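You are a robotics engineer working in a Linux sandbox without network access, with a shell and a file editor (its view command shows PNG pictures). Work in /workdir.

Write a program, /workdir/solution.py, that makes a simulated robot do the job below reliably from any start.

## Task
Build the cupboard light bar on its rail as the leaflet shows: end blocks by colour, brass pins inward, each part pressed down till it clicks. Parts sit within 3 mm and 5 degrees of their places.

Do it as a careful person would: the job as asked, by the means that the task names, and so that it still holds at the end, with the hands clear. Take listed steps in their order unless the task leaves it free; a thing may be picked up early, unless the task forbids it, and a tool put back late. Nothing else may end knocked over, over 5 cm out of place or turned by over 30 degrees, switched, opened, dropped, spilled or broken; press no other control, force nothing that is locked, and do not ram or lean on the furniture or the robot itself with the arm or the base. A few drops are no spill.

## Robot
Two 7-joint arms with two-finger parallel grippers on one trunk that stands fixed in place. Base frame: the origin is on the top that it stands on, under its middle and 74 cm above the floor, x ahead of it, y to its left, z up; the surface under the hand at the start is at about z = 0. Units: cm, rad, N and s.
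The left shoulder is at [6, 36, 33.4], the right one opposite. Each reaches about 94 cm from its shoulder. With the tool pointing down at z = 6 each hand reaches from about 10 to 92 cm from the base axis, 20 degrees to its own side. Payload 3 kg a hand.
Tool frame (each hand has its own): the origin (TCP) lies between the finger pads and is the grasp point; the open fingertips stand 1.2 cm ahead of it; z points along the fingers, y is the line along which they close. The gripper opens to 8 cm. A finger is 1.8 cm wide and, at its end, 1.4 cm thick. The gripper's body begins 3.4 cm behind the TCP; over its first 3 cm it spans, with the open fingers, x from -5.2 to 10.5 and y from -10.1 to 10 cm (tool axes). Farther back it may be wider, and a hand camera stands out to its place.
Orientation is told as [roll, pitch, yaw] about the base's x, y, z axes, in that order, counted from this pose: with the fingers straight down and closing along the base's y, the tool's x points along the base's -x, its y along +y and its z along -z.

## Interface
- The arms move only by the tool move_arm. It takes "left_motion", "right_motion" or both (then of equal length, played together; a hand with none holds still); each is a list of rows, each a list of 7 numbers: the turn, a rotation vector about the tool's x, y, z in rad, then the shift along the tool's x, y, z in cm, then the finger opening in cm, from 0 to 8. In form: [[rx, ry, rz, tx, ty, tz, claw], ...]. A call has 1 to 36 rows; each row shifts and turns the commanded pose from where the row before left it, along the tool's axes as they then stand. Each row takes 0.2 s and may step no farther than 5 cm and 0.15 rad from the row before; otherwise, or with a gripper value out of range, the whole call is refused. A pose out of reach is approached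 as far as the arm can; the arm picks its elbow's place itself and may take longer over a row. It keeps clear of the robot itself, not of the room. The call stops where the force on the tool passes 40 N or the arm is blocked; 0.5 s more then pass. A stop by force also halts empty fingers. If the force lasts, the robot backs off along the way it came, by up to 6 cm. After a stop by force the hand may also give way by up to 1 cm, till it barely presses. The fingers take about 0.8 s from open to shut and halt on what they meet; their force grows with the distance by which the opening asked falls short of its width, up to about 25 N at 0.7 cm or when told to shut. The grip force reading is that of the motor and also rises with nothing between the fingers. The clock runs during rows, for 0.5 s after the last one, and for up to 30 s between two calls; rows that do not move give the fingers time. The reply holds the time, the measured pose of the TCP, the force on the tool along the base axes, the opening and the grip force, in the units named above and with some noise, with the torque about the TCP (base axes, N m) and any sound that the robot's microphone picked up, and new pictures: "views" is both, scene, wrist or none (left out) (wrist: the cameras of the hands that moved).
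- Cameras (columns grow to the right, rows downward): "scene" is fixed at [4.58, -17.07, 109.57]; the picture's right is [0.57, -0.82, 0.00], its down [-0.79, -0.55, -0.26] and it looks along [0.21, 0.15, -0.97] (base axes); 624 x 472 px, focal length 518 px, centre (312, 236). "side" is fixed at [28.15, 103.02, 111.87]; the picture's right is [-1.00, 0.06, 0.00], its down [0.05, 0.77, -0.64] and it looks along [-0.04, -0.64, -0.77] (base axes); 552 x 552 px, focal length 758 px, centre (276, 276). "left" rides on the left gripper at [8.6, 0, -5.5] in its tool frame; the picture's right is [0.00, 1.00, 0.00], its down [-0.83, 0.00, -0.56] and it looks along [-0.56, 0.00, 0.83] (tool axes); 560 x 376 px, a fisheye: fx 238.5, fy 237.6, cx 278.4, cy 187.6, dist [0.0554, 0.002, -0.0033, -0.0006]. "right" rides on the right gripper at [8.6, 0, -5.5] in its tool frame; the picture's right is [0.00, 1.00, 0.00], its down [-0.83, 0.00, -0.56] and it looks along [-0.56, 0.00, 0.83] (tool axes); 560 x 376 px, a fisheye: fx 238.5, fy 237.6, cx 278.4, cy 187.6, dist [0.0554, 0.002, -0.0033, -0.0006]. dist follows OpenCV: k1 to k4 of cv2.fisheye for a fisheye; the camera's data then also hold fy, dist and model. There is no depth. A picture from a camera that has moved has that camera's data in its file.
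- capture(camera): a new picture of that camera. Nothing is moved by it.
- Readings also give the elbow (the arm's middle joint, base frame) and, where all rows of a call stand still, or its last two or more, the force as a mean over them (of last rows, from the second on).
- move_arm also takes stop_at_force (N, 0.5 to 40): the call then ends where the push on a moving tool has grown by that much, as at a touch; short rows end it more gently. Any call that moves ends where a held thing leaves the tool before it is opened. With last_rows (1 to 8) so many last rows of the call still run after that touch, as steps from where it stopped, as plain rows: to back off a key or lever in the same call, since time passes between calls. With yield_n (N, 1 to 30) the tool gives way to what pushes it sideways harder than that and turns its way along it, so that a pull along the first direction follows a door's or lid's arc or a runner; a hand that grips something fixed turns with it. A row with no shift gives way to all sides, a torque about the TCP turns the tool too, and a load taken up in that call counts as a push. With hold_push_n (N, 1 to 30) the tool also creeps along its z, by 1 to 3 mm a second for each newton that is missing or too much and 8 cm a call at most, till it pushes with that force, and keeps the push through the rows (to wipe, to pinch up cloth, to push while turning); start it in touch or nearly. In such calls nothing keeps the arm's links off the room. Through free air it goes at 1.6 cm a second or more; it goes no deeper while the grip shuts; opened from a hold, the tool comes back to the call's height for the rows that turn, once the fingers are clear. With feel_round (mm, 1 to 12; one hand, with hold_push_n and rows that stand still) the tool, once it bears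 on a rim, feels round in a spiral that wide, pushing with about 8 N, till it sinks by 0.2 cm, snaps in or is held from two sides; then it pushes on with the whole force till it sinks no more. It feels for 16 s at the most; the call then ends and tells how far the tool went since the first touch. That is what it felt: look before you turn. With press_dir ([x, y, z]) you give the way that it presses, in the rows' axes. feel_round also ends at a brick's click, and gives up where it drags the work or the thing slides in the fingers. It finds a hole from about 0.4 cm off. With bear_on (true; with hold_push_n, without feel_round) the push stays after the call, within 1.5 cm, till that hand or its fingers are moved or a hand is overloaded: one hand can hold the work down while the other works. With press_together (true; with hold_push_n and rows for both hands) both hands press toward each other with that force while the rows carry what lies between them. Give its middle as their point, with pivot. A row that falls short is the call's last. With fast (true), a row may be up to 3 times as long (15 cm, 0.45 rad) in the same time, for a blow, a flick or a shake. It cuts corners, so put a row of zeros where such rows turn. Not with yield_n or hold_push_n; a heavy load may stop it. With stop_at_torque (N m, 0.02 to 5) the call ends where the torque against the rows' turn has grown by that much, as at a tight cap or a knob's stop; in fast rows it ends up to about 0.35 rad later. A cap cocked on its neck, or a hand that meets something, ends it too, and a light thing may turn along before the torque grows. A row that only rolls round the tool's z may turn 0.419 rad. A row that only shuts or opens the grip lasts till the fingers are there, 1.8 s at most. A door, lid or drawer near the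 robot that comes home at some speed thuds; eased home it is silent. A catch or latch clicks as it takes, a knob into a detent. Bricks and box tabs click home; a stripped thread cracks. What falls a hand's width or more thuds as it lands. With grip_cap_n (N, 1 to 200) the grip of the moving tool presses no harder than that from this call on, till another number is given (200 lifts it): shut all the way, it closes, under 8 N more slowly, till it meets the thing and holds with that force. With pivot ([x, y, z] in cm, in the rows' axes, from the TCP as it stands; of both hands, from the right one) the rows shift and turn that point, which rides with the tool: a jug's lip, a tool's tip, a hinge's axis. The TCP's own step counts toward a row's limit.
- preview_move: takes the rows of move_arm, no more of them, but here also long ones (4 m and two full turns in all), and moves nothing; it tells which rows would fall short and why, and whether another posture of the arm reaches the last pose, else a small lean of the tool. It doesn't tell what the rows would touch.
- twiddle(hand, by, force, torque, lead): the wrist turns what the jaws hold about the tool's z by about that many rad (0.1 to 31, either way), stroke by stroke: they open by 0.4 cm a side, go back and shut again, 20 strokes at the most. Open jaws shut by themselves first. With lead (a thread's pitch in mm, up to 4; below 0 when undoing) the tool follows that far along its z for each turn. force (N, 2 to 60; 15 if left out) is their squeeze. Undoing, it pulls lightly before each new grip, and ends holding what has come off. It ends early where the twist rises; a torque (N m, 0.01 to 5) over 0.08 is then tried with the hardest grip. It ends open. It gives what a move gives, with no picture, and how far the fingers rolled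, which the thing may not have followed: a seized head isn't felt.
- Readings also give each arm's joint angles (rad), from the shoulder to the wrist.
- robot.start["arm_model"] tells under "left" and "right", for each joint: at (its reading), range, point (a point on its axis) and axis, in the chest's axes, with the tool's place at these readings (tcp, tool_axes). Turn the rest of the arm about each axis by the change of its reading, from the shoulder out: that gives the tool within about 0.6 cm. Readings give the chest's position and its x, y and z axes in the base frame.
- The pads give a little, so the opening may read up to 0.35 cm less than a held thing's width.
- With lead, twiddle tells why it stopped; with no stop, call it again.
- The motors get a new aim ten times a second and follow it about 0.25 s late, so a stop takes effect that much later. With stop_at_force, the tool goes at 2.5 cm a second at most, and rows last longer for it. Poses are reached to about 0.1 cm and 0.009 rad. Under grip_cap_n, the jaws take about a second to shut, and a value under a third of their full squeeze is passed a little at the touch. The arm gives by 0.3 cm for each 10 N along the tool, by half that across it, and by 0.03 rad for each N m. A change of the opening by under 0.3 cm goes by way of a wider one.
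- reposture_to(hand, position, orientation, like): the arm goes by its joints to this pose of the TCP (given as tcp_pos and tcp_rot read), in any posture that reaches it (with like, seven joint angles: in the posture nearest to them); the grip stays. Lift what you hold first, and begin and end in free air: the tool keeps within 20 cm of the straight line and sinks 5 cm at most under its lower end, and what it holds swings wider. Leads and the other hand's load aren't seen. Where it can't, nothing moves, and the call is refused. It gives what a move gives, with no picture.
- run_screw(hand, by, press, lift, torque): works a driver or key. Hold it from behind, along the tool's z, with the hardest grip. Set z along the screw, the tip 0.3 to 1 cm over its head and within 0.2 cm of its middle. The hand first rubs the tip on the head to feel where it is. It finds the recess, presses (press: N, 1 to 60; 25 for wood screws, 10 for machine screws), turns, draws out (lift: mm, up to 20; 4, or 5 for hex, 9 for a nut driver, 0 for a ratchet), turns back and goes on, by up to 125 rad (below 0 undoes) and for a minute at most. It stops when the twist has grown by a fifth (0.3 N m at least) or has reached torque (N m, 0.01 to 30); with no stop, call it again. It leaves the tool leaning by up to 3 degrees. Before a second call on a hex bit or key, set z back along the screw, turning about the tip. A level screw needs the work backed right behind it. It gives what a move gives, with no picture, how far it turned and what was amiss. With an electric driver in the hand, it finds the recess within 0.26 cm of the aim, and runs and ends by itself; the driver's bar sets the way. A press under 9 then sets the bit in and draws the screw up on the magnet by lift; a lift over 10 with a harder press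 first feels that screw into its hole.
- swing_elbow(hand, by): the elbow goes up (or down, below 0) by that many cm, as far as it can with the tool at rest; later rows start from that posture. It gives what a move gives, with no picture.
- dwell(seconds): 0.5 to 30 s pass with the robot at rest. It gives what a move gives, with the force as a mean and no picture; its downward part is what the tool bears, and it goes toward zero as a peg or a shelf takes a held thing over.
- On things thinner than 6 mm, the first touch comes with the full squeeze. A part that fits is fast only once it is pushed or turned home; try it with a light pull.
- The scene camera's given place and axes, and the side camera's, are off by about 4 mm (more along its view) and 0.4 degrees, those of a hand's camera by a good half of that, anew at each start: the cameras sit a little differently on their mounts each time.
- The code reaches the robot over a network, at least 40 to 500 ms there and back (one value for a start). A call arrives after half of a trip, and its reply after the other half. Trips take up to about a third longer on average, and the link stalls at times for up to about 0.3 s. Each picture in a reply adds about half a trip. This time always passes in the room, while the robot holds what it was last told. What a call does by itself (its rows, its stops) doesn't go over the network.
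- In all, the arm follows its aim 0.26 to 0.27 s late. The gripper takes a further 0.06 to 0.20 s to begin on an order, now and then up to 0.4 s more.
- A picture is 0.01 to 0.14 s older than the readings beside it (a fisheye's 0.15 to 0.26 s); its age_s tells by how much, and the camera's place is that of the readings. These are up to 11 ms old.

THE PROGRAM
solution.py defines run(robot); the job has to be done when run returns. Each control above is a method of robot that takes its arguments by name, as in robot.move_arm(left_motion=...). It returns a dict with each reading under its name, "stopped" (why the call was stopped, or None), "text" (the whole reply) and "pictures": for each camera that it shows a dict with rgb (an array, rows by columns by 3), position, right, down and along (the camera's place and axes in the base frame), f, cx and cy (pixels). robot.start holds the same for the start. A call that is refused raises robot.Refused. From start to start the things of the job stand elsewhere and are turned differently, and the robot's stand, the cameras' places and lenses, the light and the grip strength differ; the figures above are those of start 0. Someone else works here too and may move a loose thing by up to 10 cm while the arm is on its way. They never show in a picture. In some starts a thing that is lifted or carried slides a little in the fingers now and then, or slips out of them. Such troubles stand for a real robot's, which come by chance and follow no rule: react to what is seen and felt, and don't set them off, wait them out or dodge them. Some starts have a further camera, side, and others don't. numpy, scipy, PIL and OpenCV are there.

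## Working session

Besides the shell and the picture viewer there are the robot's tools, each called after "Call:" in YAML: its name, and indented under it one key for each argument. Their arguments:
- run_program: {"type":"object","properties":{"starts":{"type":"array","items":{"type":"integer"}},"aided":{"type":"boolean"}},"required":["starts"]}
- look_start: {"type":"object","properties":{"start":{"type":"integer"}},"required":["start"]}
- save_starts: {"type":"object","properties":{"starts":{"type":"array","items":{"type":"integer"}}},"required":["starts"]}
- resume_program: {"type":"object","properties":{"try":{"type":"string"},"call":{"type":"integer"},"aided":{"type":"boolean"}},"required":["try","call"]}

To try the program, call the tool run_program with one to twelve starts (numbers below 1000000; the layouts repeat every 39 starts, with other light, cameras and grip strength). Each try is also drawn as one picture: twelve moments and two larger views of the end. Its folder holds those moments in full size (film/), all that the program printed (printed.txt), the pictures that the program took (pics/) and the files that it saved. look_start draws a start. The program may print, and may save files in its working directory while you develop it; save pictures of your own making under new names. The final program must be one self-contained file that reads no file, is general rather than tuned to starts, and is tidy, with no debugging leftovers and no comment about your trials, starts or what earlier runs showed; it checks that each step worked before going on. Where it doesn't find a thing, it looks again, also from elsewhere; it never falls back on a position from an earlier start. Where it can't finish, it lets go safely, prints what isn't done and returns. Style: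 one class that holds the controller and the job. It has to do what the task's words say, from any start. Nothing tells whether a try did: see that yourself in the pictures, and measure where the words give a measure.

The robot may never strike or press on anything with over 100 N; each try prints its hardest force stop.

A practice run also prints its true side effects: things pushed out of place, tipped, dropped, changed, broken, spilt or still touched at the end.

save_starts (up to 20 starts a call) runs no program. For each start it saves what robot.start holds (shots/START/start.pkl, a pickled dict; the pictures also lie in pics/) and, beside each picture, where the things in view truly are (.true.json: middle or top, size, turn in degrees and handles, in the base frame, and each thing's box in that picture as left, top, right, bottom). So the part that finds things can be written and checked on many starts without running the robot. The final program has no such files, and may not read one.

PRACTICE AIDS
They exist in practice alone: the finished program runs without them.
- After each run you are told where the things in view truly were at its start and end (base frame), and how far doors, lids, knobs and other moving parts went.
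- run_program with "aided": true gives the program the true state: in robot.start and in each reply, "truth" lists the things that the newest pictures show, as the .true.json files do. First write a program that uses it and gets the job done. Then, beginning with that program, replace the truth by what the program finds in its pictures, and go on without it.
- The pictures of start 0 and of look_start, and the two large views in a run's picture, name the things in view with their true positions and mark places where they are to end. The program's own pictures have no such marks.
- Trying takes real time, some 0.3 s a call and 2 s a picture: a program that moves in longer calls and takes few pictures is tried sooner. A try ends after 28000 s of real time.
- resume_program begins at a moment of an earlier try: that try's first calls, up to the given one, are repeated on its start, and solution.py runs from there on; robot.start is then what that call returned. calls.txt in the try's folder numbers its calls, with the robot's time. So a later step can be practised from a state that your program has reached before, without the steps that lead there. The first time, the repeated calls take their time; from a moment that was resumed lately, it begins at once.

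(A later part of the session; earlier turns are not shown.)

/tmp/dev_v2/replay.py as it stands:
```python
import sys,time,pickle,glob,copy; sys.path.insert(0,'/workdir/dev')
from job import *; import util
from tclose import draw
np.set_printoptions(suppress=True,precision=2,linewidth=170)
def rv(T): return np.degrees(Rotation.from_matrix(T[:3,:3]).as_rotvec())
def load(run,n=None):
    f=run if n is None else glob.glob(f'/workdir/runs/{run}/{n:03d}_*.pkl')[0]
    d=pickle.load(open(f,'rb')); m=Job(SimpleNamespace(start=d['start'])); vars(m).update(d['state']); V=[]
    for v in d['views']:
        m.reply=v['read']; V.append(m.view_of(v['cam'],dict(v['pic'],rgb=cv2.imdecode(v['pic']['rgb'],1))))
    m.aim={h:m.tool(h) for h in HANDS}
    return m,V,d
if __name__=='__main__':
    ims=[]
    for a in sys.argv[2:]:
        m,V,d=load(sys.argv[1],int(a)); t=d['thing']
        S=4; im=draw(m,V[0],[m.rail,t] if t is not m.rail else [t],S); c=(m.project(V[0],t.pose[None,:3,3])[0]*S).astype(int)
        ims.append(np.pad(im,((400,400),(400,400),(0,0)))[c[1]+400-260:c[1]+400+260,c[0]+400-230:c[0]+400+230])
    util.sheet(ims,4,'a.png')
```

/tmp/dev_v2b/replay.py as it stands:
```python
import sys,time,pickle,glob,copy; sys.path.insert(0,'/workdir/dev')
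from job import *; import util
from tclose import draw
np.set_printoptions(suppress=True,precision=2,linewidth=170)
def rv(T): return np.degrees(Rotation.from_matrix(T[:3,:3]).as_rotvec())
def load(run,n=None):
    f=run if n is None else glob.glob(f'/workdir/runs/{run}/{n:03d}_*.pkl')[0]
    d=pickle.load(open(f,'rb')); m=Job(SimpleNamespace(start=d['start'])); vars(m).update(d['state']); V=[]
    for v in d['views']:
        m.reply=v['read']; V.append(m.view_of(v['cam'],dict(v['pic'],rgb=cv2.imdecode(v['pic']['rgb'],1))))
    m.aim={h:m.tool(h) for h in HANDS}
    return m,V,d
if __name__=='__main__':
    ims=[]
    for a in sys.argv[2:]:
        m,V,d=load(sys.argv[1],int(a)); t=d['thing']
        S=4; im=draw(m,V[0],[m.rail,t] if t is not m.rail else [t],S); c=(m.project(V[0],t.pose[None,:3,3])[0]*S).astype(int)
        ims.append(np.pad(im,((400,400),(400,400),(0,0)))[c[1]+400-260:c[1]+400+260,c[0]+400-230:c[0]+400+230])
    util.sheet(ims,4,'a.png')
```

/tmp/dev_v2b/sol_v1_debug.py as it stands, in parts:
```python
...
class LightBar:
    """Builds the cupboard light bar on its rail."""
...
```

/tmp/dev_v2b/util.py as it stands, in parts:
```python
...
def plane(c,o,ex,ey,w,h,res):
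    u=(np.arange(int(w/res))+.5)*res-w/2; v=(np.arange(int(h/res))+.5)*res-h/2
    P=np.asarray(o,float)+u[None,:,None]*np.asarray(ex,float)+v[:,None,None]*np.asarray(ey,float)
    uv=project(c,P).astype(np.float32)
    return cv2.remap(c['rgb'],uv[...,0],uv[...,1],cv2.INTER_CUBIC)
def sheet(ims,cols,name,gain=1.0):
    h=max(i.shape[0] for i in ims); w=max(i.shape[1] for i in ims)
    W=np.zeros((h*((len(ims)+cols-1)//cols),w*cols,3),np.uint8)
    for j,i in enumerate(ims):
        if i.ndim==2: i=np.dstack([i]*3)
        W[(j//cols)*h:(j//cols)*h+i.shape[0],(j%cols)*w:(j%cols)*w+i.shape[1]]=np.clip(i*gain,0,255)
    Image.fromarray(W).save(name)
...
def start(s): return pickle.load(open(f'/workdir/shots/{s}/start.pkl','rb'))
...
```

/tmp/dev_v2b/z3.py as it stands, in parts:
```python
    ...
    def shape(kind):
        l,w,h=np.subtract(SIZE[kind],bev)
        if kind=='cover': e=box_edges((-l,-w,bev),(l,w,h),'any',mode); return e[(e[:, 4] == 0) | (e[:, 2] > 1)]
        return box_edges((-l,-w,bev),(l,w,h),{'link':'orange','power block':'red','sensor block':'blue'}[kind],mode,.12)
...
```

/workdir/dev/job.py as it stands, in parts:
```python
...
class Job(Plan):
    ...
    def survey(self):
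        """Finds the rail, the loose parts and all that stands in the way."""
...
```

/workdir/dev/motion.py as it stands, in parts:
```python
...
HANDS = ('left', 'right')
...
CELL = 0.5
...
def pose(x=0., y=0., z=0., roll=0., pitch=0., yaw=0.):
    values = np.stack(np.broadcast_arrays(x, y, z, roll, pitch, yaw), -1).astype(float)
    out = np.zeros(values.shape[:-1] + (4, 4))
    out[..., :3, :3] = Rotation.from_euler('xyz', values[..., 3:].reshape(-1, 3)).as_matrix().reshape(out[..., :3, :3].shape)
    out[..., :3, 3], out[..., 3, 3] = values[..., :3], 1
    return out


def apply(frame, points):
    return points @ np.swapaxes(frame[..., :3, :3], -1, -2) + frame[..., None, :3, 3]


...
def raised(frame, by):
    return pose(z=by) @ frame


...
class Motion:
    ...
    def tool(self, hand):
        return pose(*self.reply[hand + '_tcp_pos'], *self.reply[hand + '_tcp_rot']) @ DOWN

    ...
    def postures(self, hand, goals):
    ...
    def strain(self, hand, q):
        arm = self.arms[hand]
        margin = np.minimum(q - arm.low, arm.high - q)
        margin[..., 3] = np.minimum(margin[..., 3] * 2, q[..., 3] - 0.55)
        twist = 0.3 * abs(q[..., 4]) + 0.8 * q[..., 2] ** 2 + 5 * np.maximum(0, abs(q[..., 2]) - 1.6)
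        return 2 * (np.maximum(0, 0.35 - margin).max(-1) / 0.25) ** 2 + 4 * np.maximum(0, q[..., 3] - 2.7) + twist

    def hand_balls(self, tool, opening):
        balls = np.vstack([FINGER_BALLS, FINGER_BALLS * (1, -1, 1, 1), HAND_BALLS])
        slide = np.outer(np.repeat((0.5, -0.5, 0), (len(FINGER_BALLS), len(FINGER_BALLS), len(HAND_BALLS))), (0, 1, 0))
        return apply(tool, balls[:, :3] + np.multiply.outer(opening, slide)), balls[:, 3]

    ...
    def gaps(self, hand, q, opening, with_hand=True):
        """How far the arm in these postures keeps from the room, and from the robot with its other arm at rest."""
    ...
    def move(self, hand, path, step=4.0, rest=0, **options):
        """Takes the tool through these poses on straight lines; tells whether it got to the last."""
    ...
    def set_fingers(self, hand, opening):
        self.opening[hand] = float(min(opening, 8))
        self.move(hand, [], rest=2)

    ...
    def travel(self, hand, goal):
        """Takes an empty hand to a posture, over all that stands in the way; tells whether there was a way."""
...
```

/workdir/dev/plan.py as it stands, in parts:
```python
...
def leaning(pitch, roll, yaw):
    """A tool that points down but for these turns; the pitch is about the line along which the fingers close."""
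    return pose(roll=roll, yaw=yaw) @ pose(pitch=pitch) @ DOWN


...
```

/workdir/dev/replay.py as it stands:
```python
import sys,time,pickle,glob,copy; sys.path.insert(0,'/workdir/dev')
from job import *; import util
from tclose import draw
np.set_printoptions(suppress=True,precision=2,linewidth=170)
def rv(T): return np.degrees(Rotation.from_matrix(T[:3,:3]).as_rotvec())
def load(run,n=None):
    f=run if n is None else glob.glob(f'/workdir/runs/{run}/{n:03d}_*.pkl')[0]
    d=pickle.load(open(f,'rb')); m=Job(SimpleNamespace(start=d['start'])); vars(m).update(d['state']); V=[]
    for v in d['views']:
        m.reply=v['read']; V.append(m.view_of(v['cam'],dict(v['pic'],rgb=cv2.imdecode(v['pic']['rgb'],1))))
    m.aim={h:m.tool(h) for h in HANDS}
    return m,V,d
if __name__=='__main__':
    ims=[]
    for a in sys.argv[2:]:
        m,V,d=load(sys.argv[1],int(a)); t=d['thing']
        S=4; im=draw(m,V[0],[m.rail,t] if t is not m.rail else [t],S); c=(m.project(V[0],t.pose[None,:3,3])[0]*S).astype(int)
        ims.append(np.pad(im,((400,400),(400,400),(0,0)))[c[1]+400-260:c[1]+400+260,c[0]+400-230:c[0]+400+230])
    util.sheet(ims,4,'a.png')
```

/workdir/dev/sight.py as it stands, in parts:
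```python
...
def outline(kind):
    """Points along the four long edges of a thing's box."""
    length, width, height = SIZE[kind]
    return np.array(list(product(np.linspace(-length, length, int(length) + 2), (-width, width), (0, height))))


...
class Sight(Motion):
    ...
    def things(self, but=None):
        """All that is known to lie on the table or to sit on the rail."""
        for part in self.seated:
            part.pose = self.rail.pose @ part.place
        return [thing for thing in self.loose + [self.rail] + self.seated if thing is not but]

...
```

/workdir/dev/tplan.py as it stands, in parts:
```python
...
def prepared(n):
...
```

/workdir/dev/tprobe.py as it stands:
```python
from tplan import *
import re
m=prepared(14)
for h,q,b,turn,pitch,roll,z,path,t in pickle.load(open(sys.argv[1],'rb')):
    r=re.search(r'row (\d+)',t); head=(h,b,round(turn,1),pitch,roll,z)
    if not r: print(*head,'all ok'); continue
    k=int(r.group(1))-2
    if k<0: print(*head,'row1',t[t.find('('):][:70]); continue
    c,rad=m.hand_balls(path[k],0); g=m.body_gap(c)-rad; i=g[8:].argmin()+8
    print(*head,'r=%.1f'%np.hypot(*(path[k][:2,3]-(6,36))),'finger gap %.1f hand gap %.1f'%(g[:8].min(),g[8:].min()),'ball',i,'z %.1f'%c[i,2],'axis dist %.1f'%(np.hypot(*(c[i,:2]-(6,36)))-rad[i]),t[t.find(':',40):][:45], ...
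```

```bash
cd /workdir/dev; python tprobe.py ../runs/030_start21/probe.pkl; cat ../runs/030_start21/log.txt | head -20
```

```text
left -0.3 0 0.5 0 2.9 r=16.4 finger gap 4.7 hand gap -1.0 ball 26 z 12.7 axis dist 9.4 : the arm would meet the robot's body; short  [ 2.5  0.9 -1.8  3.   0.9  1.3 -0.6]
left -0.3 0 0.85 0 2.9 r=13.1 finger gap 1.4 hand gap -0.6 ball 26 z 13.8 axis dist 9.7 : the arm would meet the robot's body; short  [ 0.3 -0.1  0.   2.9  0.   1.2 -0. ]
left -0.3 0 1.0 0 2.9 r=11.3 finger gap -0.4 hand gap -0.8 ball 26 z 13.8 axis dist 9.6 : the arm would meet the robot's body; short  [ 0.3  0.   0.   2.8 -0.   1.3 -0. ]
left -0.3 0 1.3 0 2.9 r=11.6 finger gap -0.1 hand gap 2.7 ball 26 z 13.2 axis dist 13.1 : the arm would meet the robot's body; short  [ 0.3  0.3  0.   2.6 -0.   1.6  0. ]
left -0.3 0 1.57 0 2.9 r=11.3 finger gap -0.4 hand gap 4.2 ball 11 z 2.9 axis dist 14.6 : the arm would meet the robot's body; short  [ 0.3  0.5  0.   2.4 -0.   1.8  0. ]
left -0.3 3.1 -0.6 0 2.9 r=13.4 finger gap 1.7 hand gap 1.0 ball 24 z 9.5 axis dist 11.5 : joint 4, 7 at its end (1 is at the shoulder [ 1.1 -0.4 -1.   3.  -0.4  1.1 -2.8]
left -0.3 3.1 -1.0 0 2.9 r=11.3 finger gap -0.4 hand gap 1.5 ball 24 z 9.0 axis dist 11.9 : the arm would meet the robot's body; short  [ 0.3  0.1 -0.   2.8 -0.   1.3 -3.1]
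left -0.3 1.6 0 0.7 2.9 r=15.2 finger gap 3.2 hand gap -0.6 ball 23 z 12.2 axis dist 9.9 : the arm would meet the robot's body; short  [ 0.3 -0.2  0.1  3.   0.   1.1  1.6]
left -0.3 0 0.85 0 8 r=11.0 finger gap -0.7 hand gap -0.9 ball 26 z 18.9 axis dist 7.6 : the arm would meet the robot's body; short  [ 0.3 -0.1 -0.   2.9  0.   1.2 -0. ]
left -0.3 3.1 -0.6 0 8 r=14.9 finger gap 3.2 hand gap 2.7 ball 24 z 14.6 axis dist 13.0 : joint 4, 7 at its end (1 is at the shoulder [ 1.1 -0.4 -1.   3.  -0.4  1.1 -2.8]
right -0.5 0 0.5 0 2.9 r=16.4 finger gap 4.7 hand gap -1.1 ball 26 z 12.7 axis dist 9.4 : the arm would meet the robot's body; short  [0.6 0.7 0.7 1.9 0.1 0.6 1.6]
right -0.5 0 0.85 0 2.9 r=13.1 finger gap 1.4 hand gap -0.6 ball 26 z 13.8 axis dist 9.7 : the arm would meet the robot's body; short  [ 1.3  0.6 -0.2  1.8  1.2  1.1  0.9]
right -0.5 0 1.0 0 2.9 r=11.3 finger gap -0.4 hand gap -0.8 ball 26 z 13.8 axis dist 9.6 : the arm would meet the robot's body; short  [ 1.2  0.7 -0.1  1.8  1.3  1.1  0.8]
right -0.5 0 1.3 0 2.9 r=11.6 finger gap -0.1 hand gap 2.7 ball 26 z 13.2 axis dist 13.1 : the arm would meet the robot's body; short  [ 1.1  0.8 -0.   1.7  1.4  1.4  0.7]
right -0.5 0 1.57 0 2.9 r=11.6 finger gap -0.1 hand gap 4.5 ball 11 z 2.9 axis dist 14.9 : the arm would meet the robot's body; short  [1.  0.9 0.  1.6 1.5 1.6 0.6]
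right -0.5 3.1 -0.3 0 2.9 r=14.0 finger gap 2.4 hand gap -0.3 ball 24 z 9.2 axis dist 10.1 : the arm would meet the robot's body; short  [ 0.6  0.7  0.7  1.9 -0.2  0.7 -1.3]
right -0.5 3.1 -0.6 0 2.9 r=12.2 finger gap 0.5 hand gap -0.2 ball 24 z 9.5 axis dist 10.3 : the arm would meet the other arm; short by  [ 0.9  0.6  0.3  1.8  0.6  0.7 -1.9]
right -0.5 3.1 -1.0 0 2.9 r=11.3 finger gap -0.4 hand gap 1.5 ball 24 z 9.0 axis dist 11.9 : the arm would meet the robot's body; short  [ 1.2  0.7 -0.   1.8  1.2  1.1 -2.4]
right -0.5 1.6 0 0.7 2.9 r=15.2 finger gap 3.2 hand gap -0.6 ball 23 z 12.2 axis dist 9.9 : the arm would meet the robot's body; short  [ 0.9  0.6  0.4  1.8  0.7  0.8 -0.5]
right -0.5 0 0.85 0 8 r=11.0 finger gap -0.7 hand gap -0.9 ball 26 z 18.9 axis dist 7.6 : the arm would meet the robot's body; short  [ 1.3  0.6 -0.2  1.8  1.2  1.   0.9]
right -0.5 3.1 -0.6 0 8 r=11.0 finger gap -0.7 hand gap -1.2 ball 24 z 14.6 axis dist 9.1 : the arm would meet the robot's body; short  [ 0.9  0.6  0.3  1.8  0.6  0.7 -1.9]
right -1.1 0 0.5 0 2.9 r=16.7 finger gap 5.0 hand gap -0.8 ball 26 z 12.7 axis dist 9.7 : the arm would meet the robot's body; short  [ 0.2  0.9  1.1  2.2 -1.3  0.3 -3. ]
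right -1.1 0 0.85 0 2.9 r=13.1 finger gap 1.4 hand gap -0.6 ball 26 z 13.8 axis dist 9.7 : the arm would meet the robot's body; short  [1.3 0.4 0.1 2.2 2.  0.5 0.6]
right -1.1 0 1.0 0 2.9 r=11.3 finger gap -0.4 hand gap -0.8 ball 26 z 13.8 axis dist 9.6 : the arm would meet the robot's body; short  [1.3 0.4 0.1 2.3 2.1 0.7 0.5]
right -1.1 0 1.3 0 2.9 r=11.9 finger gap 0.2 hand gap 3.0 ball 26 z 13.2 axis dist 13.4 : the arm would meet the robot's body; short  [1.2 0.4 0.1 2.3 2.2 1.  0.3]
right -1.1 0 1.57 0 2.9 r=11.6 finger gap -0.1 hand gap 4.5 ball 11 z 2.9 axis dist 14.9 : the arm would meet the robot's body; short  [1.1 0.6 0.1 2.3 2.2 1.4 0.2]
right -1.1 3.1 -0.3 0 2.9 r=14.0 finger gap 2.4 hand gap -0.3 ball 24 z 9.2 axis dist 10.1 : the arm would meet the robot's body; short  [ 1.2  0.4  0.2  2.3  0.4  0.3 -1. ]
right -1.1 3.1 -0.6 0 2.9 r=12.2 finger gap 0.5 hand gap -0.2 ball 24 z 9.5 axis dist 10.3 : the arm would meet the robot's body; short  [ 0.6  0.5  0.9  2.3  0.9 -0.  -1.6]
right -1.1 3.1 -1.0 0 2.9 r=11.3 finger gap -0.4 hand gap 1.5 ball 24 z 9.0 axis dist 11.9 : the arm would meet the robot's body; short  [ 1.2  0.4  0.1  2.3  2.1  0.6 -2.7]
right -1.1 1.6 0 0.7 2.9 r=15.2 finger gap 3.2 hand gap -0.6 ball 21 z 12.2 axis dist 9.9 : the arm would meet the robot's body; short  [ 1.3  0.4  0.1  2.2  1.7  0.3 -0.7]
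right -1.1 0 0.85 0 8 r=11.6 finger gap -0.1 hand gap -0.4 ball 26 z 18.9 axis dist 8.2 : the arm would meet the other arm; short by  [1.3 0.4 0.1 2.2 2.  0.5 0.6]
right -1.1 3.1 -0.6 0 8 r=11.6 finger gap -0.1 hand gap -0.6 ball 24 z 14.6 axis dist 9.7 : the arm would meet the other arm; short by  [ 0.8  0.5  0.7  2.3  1.2  0.1 -1.9]
left -1.1 0 0.85 0 2.9 r=13.1 finger gap 1.4 hand gap -0.6 ball 26 z 13.8 axis dist 9.7 : the arm would meet the robot's body; short  [ 1.  -0.1  0.1  2.9 -0.   1.2 -0. ]
left -1.1 0 1.0 0 2.9 r=11.3 finger gap -0.4 hand gap -0.8 ball 26 z 13.8 axis dist 9.6 : the arm would meet the robot's body; short  [ 1.   0.1  0.1  2.8 -0.   1.3  0. ]
left -1.1 0 1.3 0 2.9 r=11.9 finger gap 0.2 hand gap 3.0 ball 26 z 13.2 axis dist 13.4 : the arm would meet the robot's body; short  [ 1.   0.3  0.1  2.6 -0.   1.5  0. ]
left -1.1 0 1.57 0 2.9 r=11.6 finger gap -0.1 hand gap 4.5 ball 11 z 2.9 axis dist 14.9 : the arm would meet the robot's body; short  [ 1.1  0.5  0.   2.4 -0.   1.8  0. ]
left -1.1 3.1 -0.6 0 2.9 r=13.4 finger gap 1.7 hand gap 1.0 ball 24 z 9.5 axis dist 11.5 : joint 4, 7 at its end (1 is at the shoulder [-1.   0.7  1.8  3.  -0.7  1.3 -2.6]
left -1.1 3.1 -1.0 0 2.9 r=11.3 finger gap -0.4 hand gap 1.5 ball 24 z 9.0 axis dist 11.9 : the arm would meet the robot's body; short  [ 1.1  0.1 -0.   2.8 -0.   1.3 -3.1]
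left -1.1 1.6 0 0.7 2.9 r=15.2 finger gap 3.2 hand gap -0.6 ball 21 z 12.2 axis dist 9.9 : the arm would meet the robot's body; short  [ 1.  -0.2  0.1  3.   0.   1.1  1.6]
left -1.1 0 0.85 0 8 r=11.6 finger gap -0.1 hand gap -0.4 ball 26 z 18.9 axis dist 8.2 : the arm would meet the robot's body; short  [ 1.1 -0.1 -0.   2.9 -0.   1.2 -0. ]
left -1.1 3.1 -0.6 0 8 r=15.5 finger gap 3.8 hand gap 3.3 ball 24 z 14.6 axis dist 13.6 : the arm would meet the robot's body; short  [-1.   0.8  1.8  3.  -0.8  1.3 -2.5]
64 survey #1 views 14 loose 15 lost 0 seated 0 wall 75.0 rail [28.59  5.54] -90.0 sup 0.76 goal False cpu 27
  171 it found no way there; nothing moved
  247 it found no way there; nothing moved
  265 it found no way there; nothing moved
```

```bash
cd /workdir/dev; cat > tmap.py <<'E'
from tplan import *
def hmap(m,S=4):
    H=(m.field<0).sum(2)*CELL
    im=cv2.applyColorMap(np.clip(H*8,0,255).astype(np.uint8),cv2.COLORMAP_JET)[...,::-1].copy(); im[H==0]=200
    im=cv2.resize(im,None,fx=S,fy=S,interpolation=cv2.INTER_NEAREST)
    px=lambda P:((np.array(P)[...,1::-1]-m.corner[1::-1])/CELL*S+S/2).astype(np.int32)
    for t in m.things():
        cv2.polylines(im,[cv2.convexHull(px(apply(t.pose,outline(t.kind))))],True,(0,0,0),1)
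    for y in (36,-36): cv2.circle(im,tuple(map(int,px([6,y]))),int(10/CELL*S),(255,255,255),2)
    return np.ascontiguousarray(im[::-1,::-1])
if __name__=='__main__':
    ims=[]
    for n in map(int,sys.argv[1:]):
        m=prepared(n); ims.append(hmap(m,3)); s=util.start(n)['pictures']['scene']
        ims.append(util.plane(s,[m.corner[0]+m.field.shape[0]*CELL/2,m.corner[1]+70,0],[0,-1,0],[-1,0,0],140,m.field.shape[0]*CELL,CELL/3))
    util.sheet(ims,2,'a.png')
E
python tmap.py 16 10 23
```

```text
(no output)
```

View /workdir/dev/a.png

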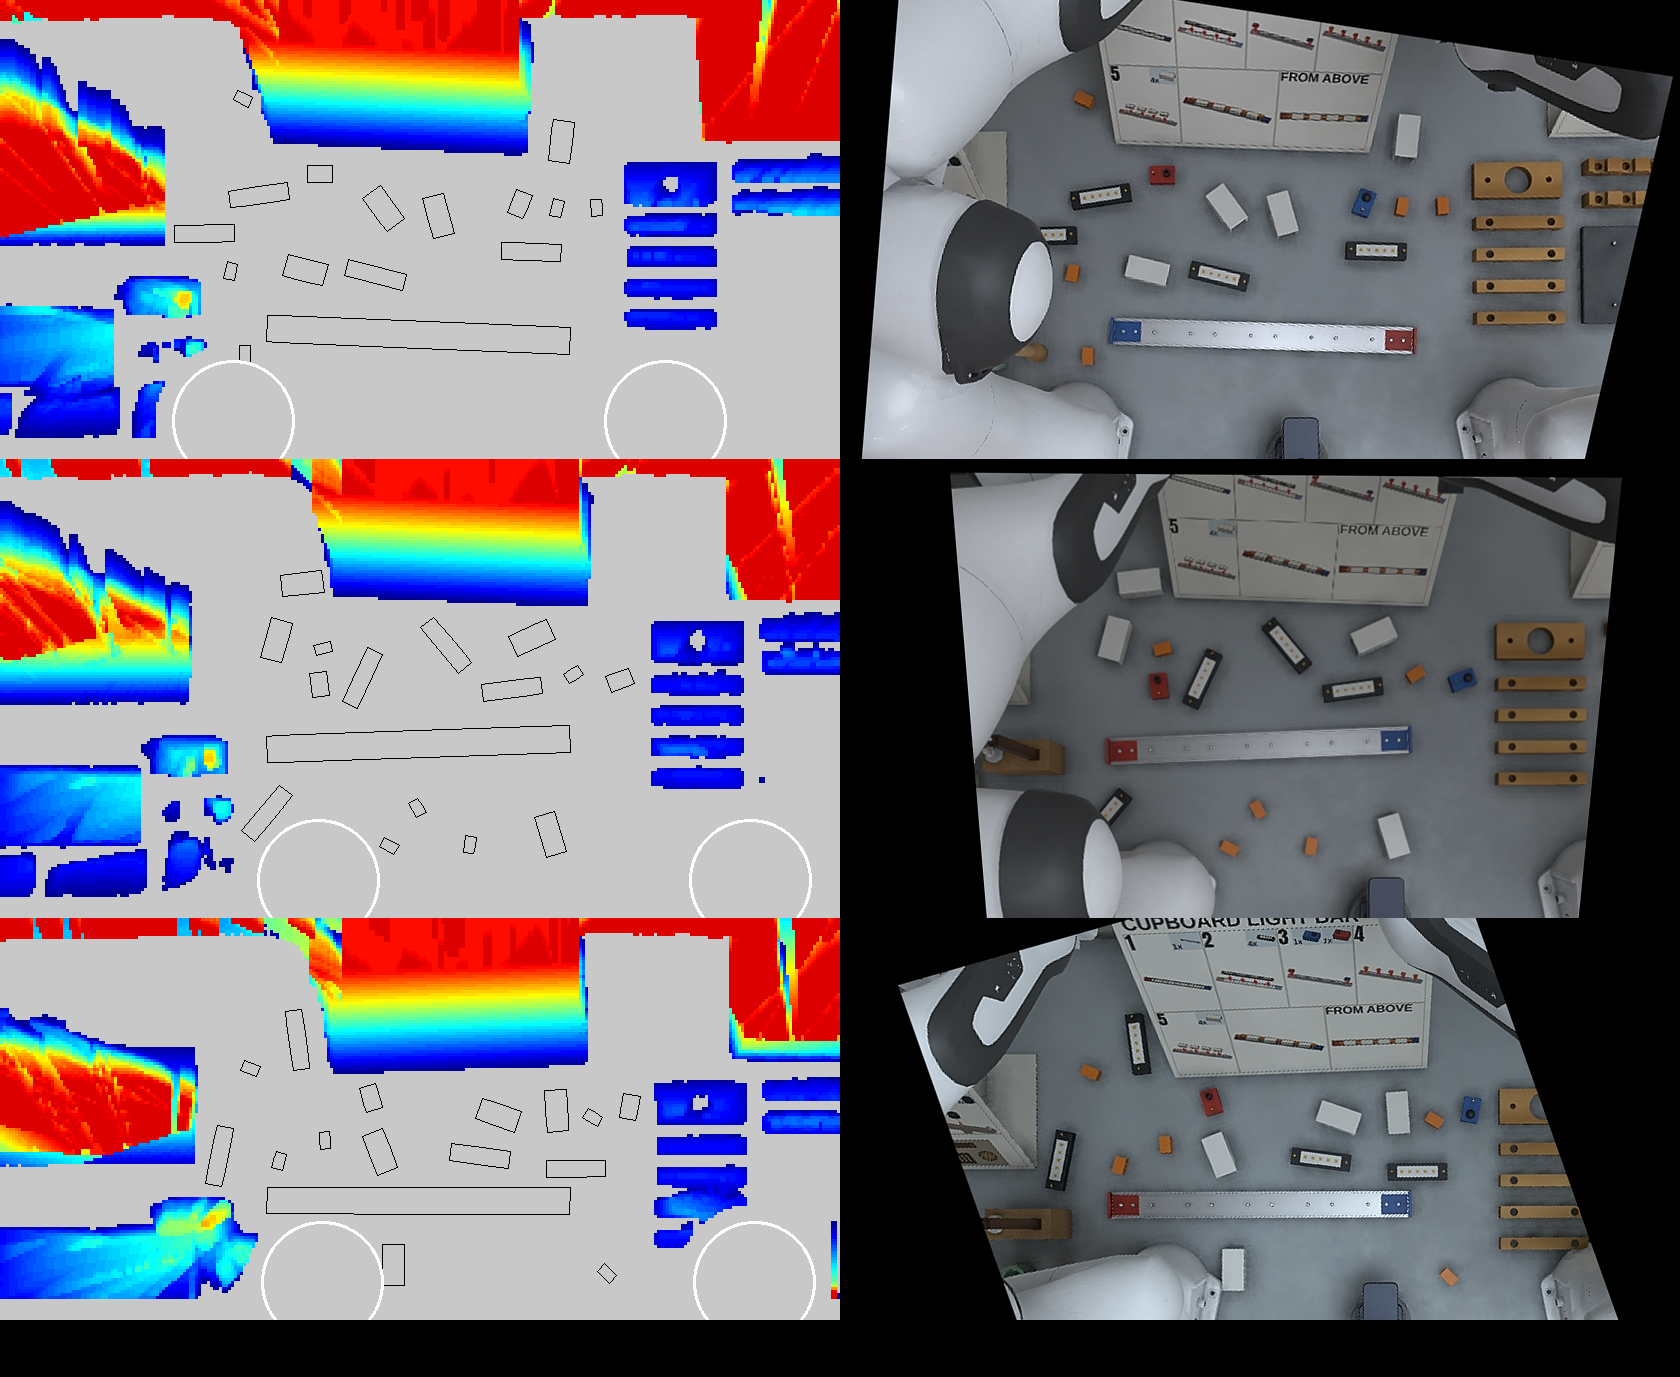

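```bash
cd /workdir/dev; cat > probe.py <<'E'

def run(robot):
    m = LightBar(robot); m.survey(); h = 'left'
    for turn, pitch, roll in ((0, 1.0, 0), (0, 1.1, 0), (0, 1.2, 0), (0, 1.35, 0), (np.pi, -.5, 0), (np.pi, -.65, 0), (np.pi, -.8, 0), (np.pi / 2, 0, .6), (np.pi / 2, 0, .8)):
        P = pose(15.5, -17, 0) @ leaning(pitch, roll, np.pi / 2 + turn)
        c, r = m.hand_balls(P, 0); low = -(c[:, 2] - r)
        S = raised(P, 12); done = False
        for h in HANDS:
            q, good = m.postures(h, S[None]); room, body = m.gaps(h, q, 0); c = np.where(good & (room > 1) & (body > 0), m.strain(h, q), np.inf)
            if done or not np.isfinite(c.min()) or not m.travel(h, q[c.argmin()]): continue
            m.set_fingers(h, 0); done = True
            a = m.move(h, [raised(P, low.max() + 1.5)], step=.5, stop_at_force=3)
            b = m.move(h, [raised(P, -1)], step=.1, stop_at_force=2)
            print(h, turn, pitch, roll, a, b, 'touch z %.2f' % m.tool(h)[2, 3], 'model fingers %.2f hand %.2f ball %d' % (low[:8].max(), low[8:].max(), low[8:].argmax() + 8), m.reply[h + '_force'], m.reply[h + '_ft_torque'], m.reply['stopped'][:40])
            m.move(h, [S])
E
python build.py probe.py
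```

```text
1585 lines
```

Call:
run_program:
  starts: [21]

```text
start 21: the program ran to its end; ended at 219 s after 97 calls; force stops 0; side effects: none; picture: runs/031_start21/film.png
truly, at the start (base frame, cm): light rail middle [28.5, 5.5, 0.6], turned -90.0 degrees; lamp module middle [14.2, 7.7, 1.1], turned 59.0 degrees; lamp module middle [36.4, 22.4, 1.1], turned -87.0 degrees; lamp module middle [35.1, 1.4, 1.1], turned -98.0 degrees; lamp module middle [34.8, -16.7, 1.1], turned -87.0 degrees; power block middle [34.9, 32.8, 1.1], turned 18.0 degrees; sensor block middle [37.7, -25.6, 1.1], turned -18.0 degrees; link piece middle [52.2, 36.0, 0.7], turned -155.0 degrees; link piece middle [42.7, 32.9, 0.7], turned 167.0 degrees; link piece middle [44.8, -21.0, 0.7], turned -34.0 degrees; link piece middle [39.8, -19.5, 0.7], turned -19.0 degrees; link piece middle [40.6, 39.9, 0.7], turned 132.0 degrees; opal cover middle [46.6, 23.1, 1.2], turned -107.0 degrees; opal cover middle [44.8, 13.8, 1.2], turned -124.0 degrees; opal cover middle [42.4, 1.1, 1.2], turned -115.0 degrees; opal cover middle [42.8, -8.8, 1.2], turned 48.0 degrees
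truly, at the end (base frame, cm): light rail middle [28.5, 5.5, 0.6], turned -90.0 degrees; lamp module middle [14.2, 7.7, 1.1], turned 59.0 degrees; lamp module middle [36.4, 22.4, 1.1], turned -87.0 degrees; lamp module middle [35.1, 1.4, 1.1], turned -98.0 degrees; lamp module middle [34.8, -16.7, 1.1], turned -87.0 degrees; power block middle [34.9, 32.8, 1.1], turned 18.0 degrees; sensor block middle [37.7, -25.6, 1.1], turned -18.0 degrees; link piece middle [52.2, 36.0, 0.7], turned -155.0 degrees; link piece middle [42.7, 32.9, 0.7], turned 167.0 degrees; link piece middle [44.8, -21.0, 0.7], turned -34.0 degrees; link piece middle [39.8, -19.5, 0.7], turned -19.0 degrees; link piece middle [40.6, 39.9, 0.7], turned 132.0 degrees; opal cover middle [46.6, 23.1, 1.2], turned -107.0 degrees; opal cover middle [44.8, 13.8, 1.2], turned -124.0 degrees; opal cover middle [42.4, 1.1, 1.2], turned -115.0 degrees; opal cover middle [42.8, -8.8, 1.2], turned 48.0 degrees
right 0 1.0 0 True False touch z 1.95 model fingers 1.27 hand 2.14 ball 24 [0.2, -0.5, 0.2] [0.05, -0.02, -0.03] stopped in row 21 (right hand): the forc
right 0 1.1 0 True False touch z 2.59 model fingers 1.24 hand 2.80 ball 24 [1.1, -0.5, 0.6] [0.05, 0.0, 0.0] stopped in row 19 (right hand): the forc
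right 0 1.2 0 True False touch z 3.22 model fingers 1.21 hand 3.46 ball 24 [-0.3, 0.5, -0.5] [0.03, -0.02, -0.03] stopped in row 20 (right hand): the forc
right 0 1.35 0 True False touch z 4.10 model fingers 1.15 hand 4.41 ball 24 [0.1, 0.4, 0.3] [0.01, -0.03, 0.04] stopped in row 19 (right hand): the forc
left 3.141592653589793 -0.5 0 True False touch z 1.51 model fingers 1.33 hand 0.97 ball 26 [-0.1, 0.2, 0.3] [-0.01, 0.0, 0.02] stopped in row 16 (left hand): the force
left 3.141592653589793 -0.65 0 True False touch z 1.83 model fingers 1.33 hand 2.61 ball 26 [0.1, 0.4, 0.5] [0.13, 0.03, -0.05] stopped in row 25 (left hand): the force
left 3.141592653589793 -0.8 0 True False touch z 3.41 model fingers 1.31 hand 4.24 ball 26 [0.3, 0.2, 0.6] [0.02, -0.03, 0.01] stopped in row 25 (left hand): the force
left 1.5707963267948966 0 0.6 True False touch z 2.29 model fingers 1.56 hand 2.75 ball 20 [0.4, 0.3, 0.1] [-0.05, 0.04, 0.02] stopped in row 24 (left hand): the force
left 1.5707963267948966 0 0.8 True False touch z 4.24 model fingers 1.60 hand 4.74 ball 20 [0.6, -0.1, 0.5] [0.02, -0.03, -0.03] stopped in row 24 (left hand): the force
```

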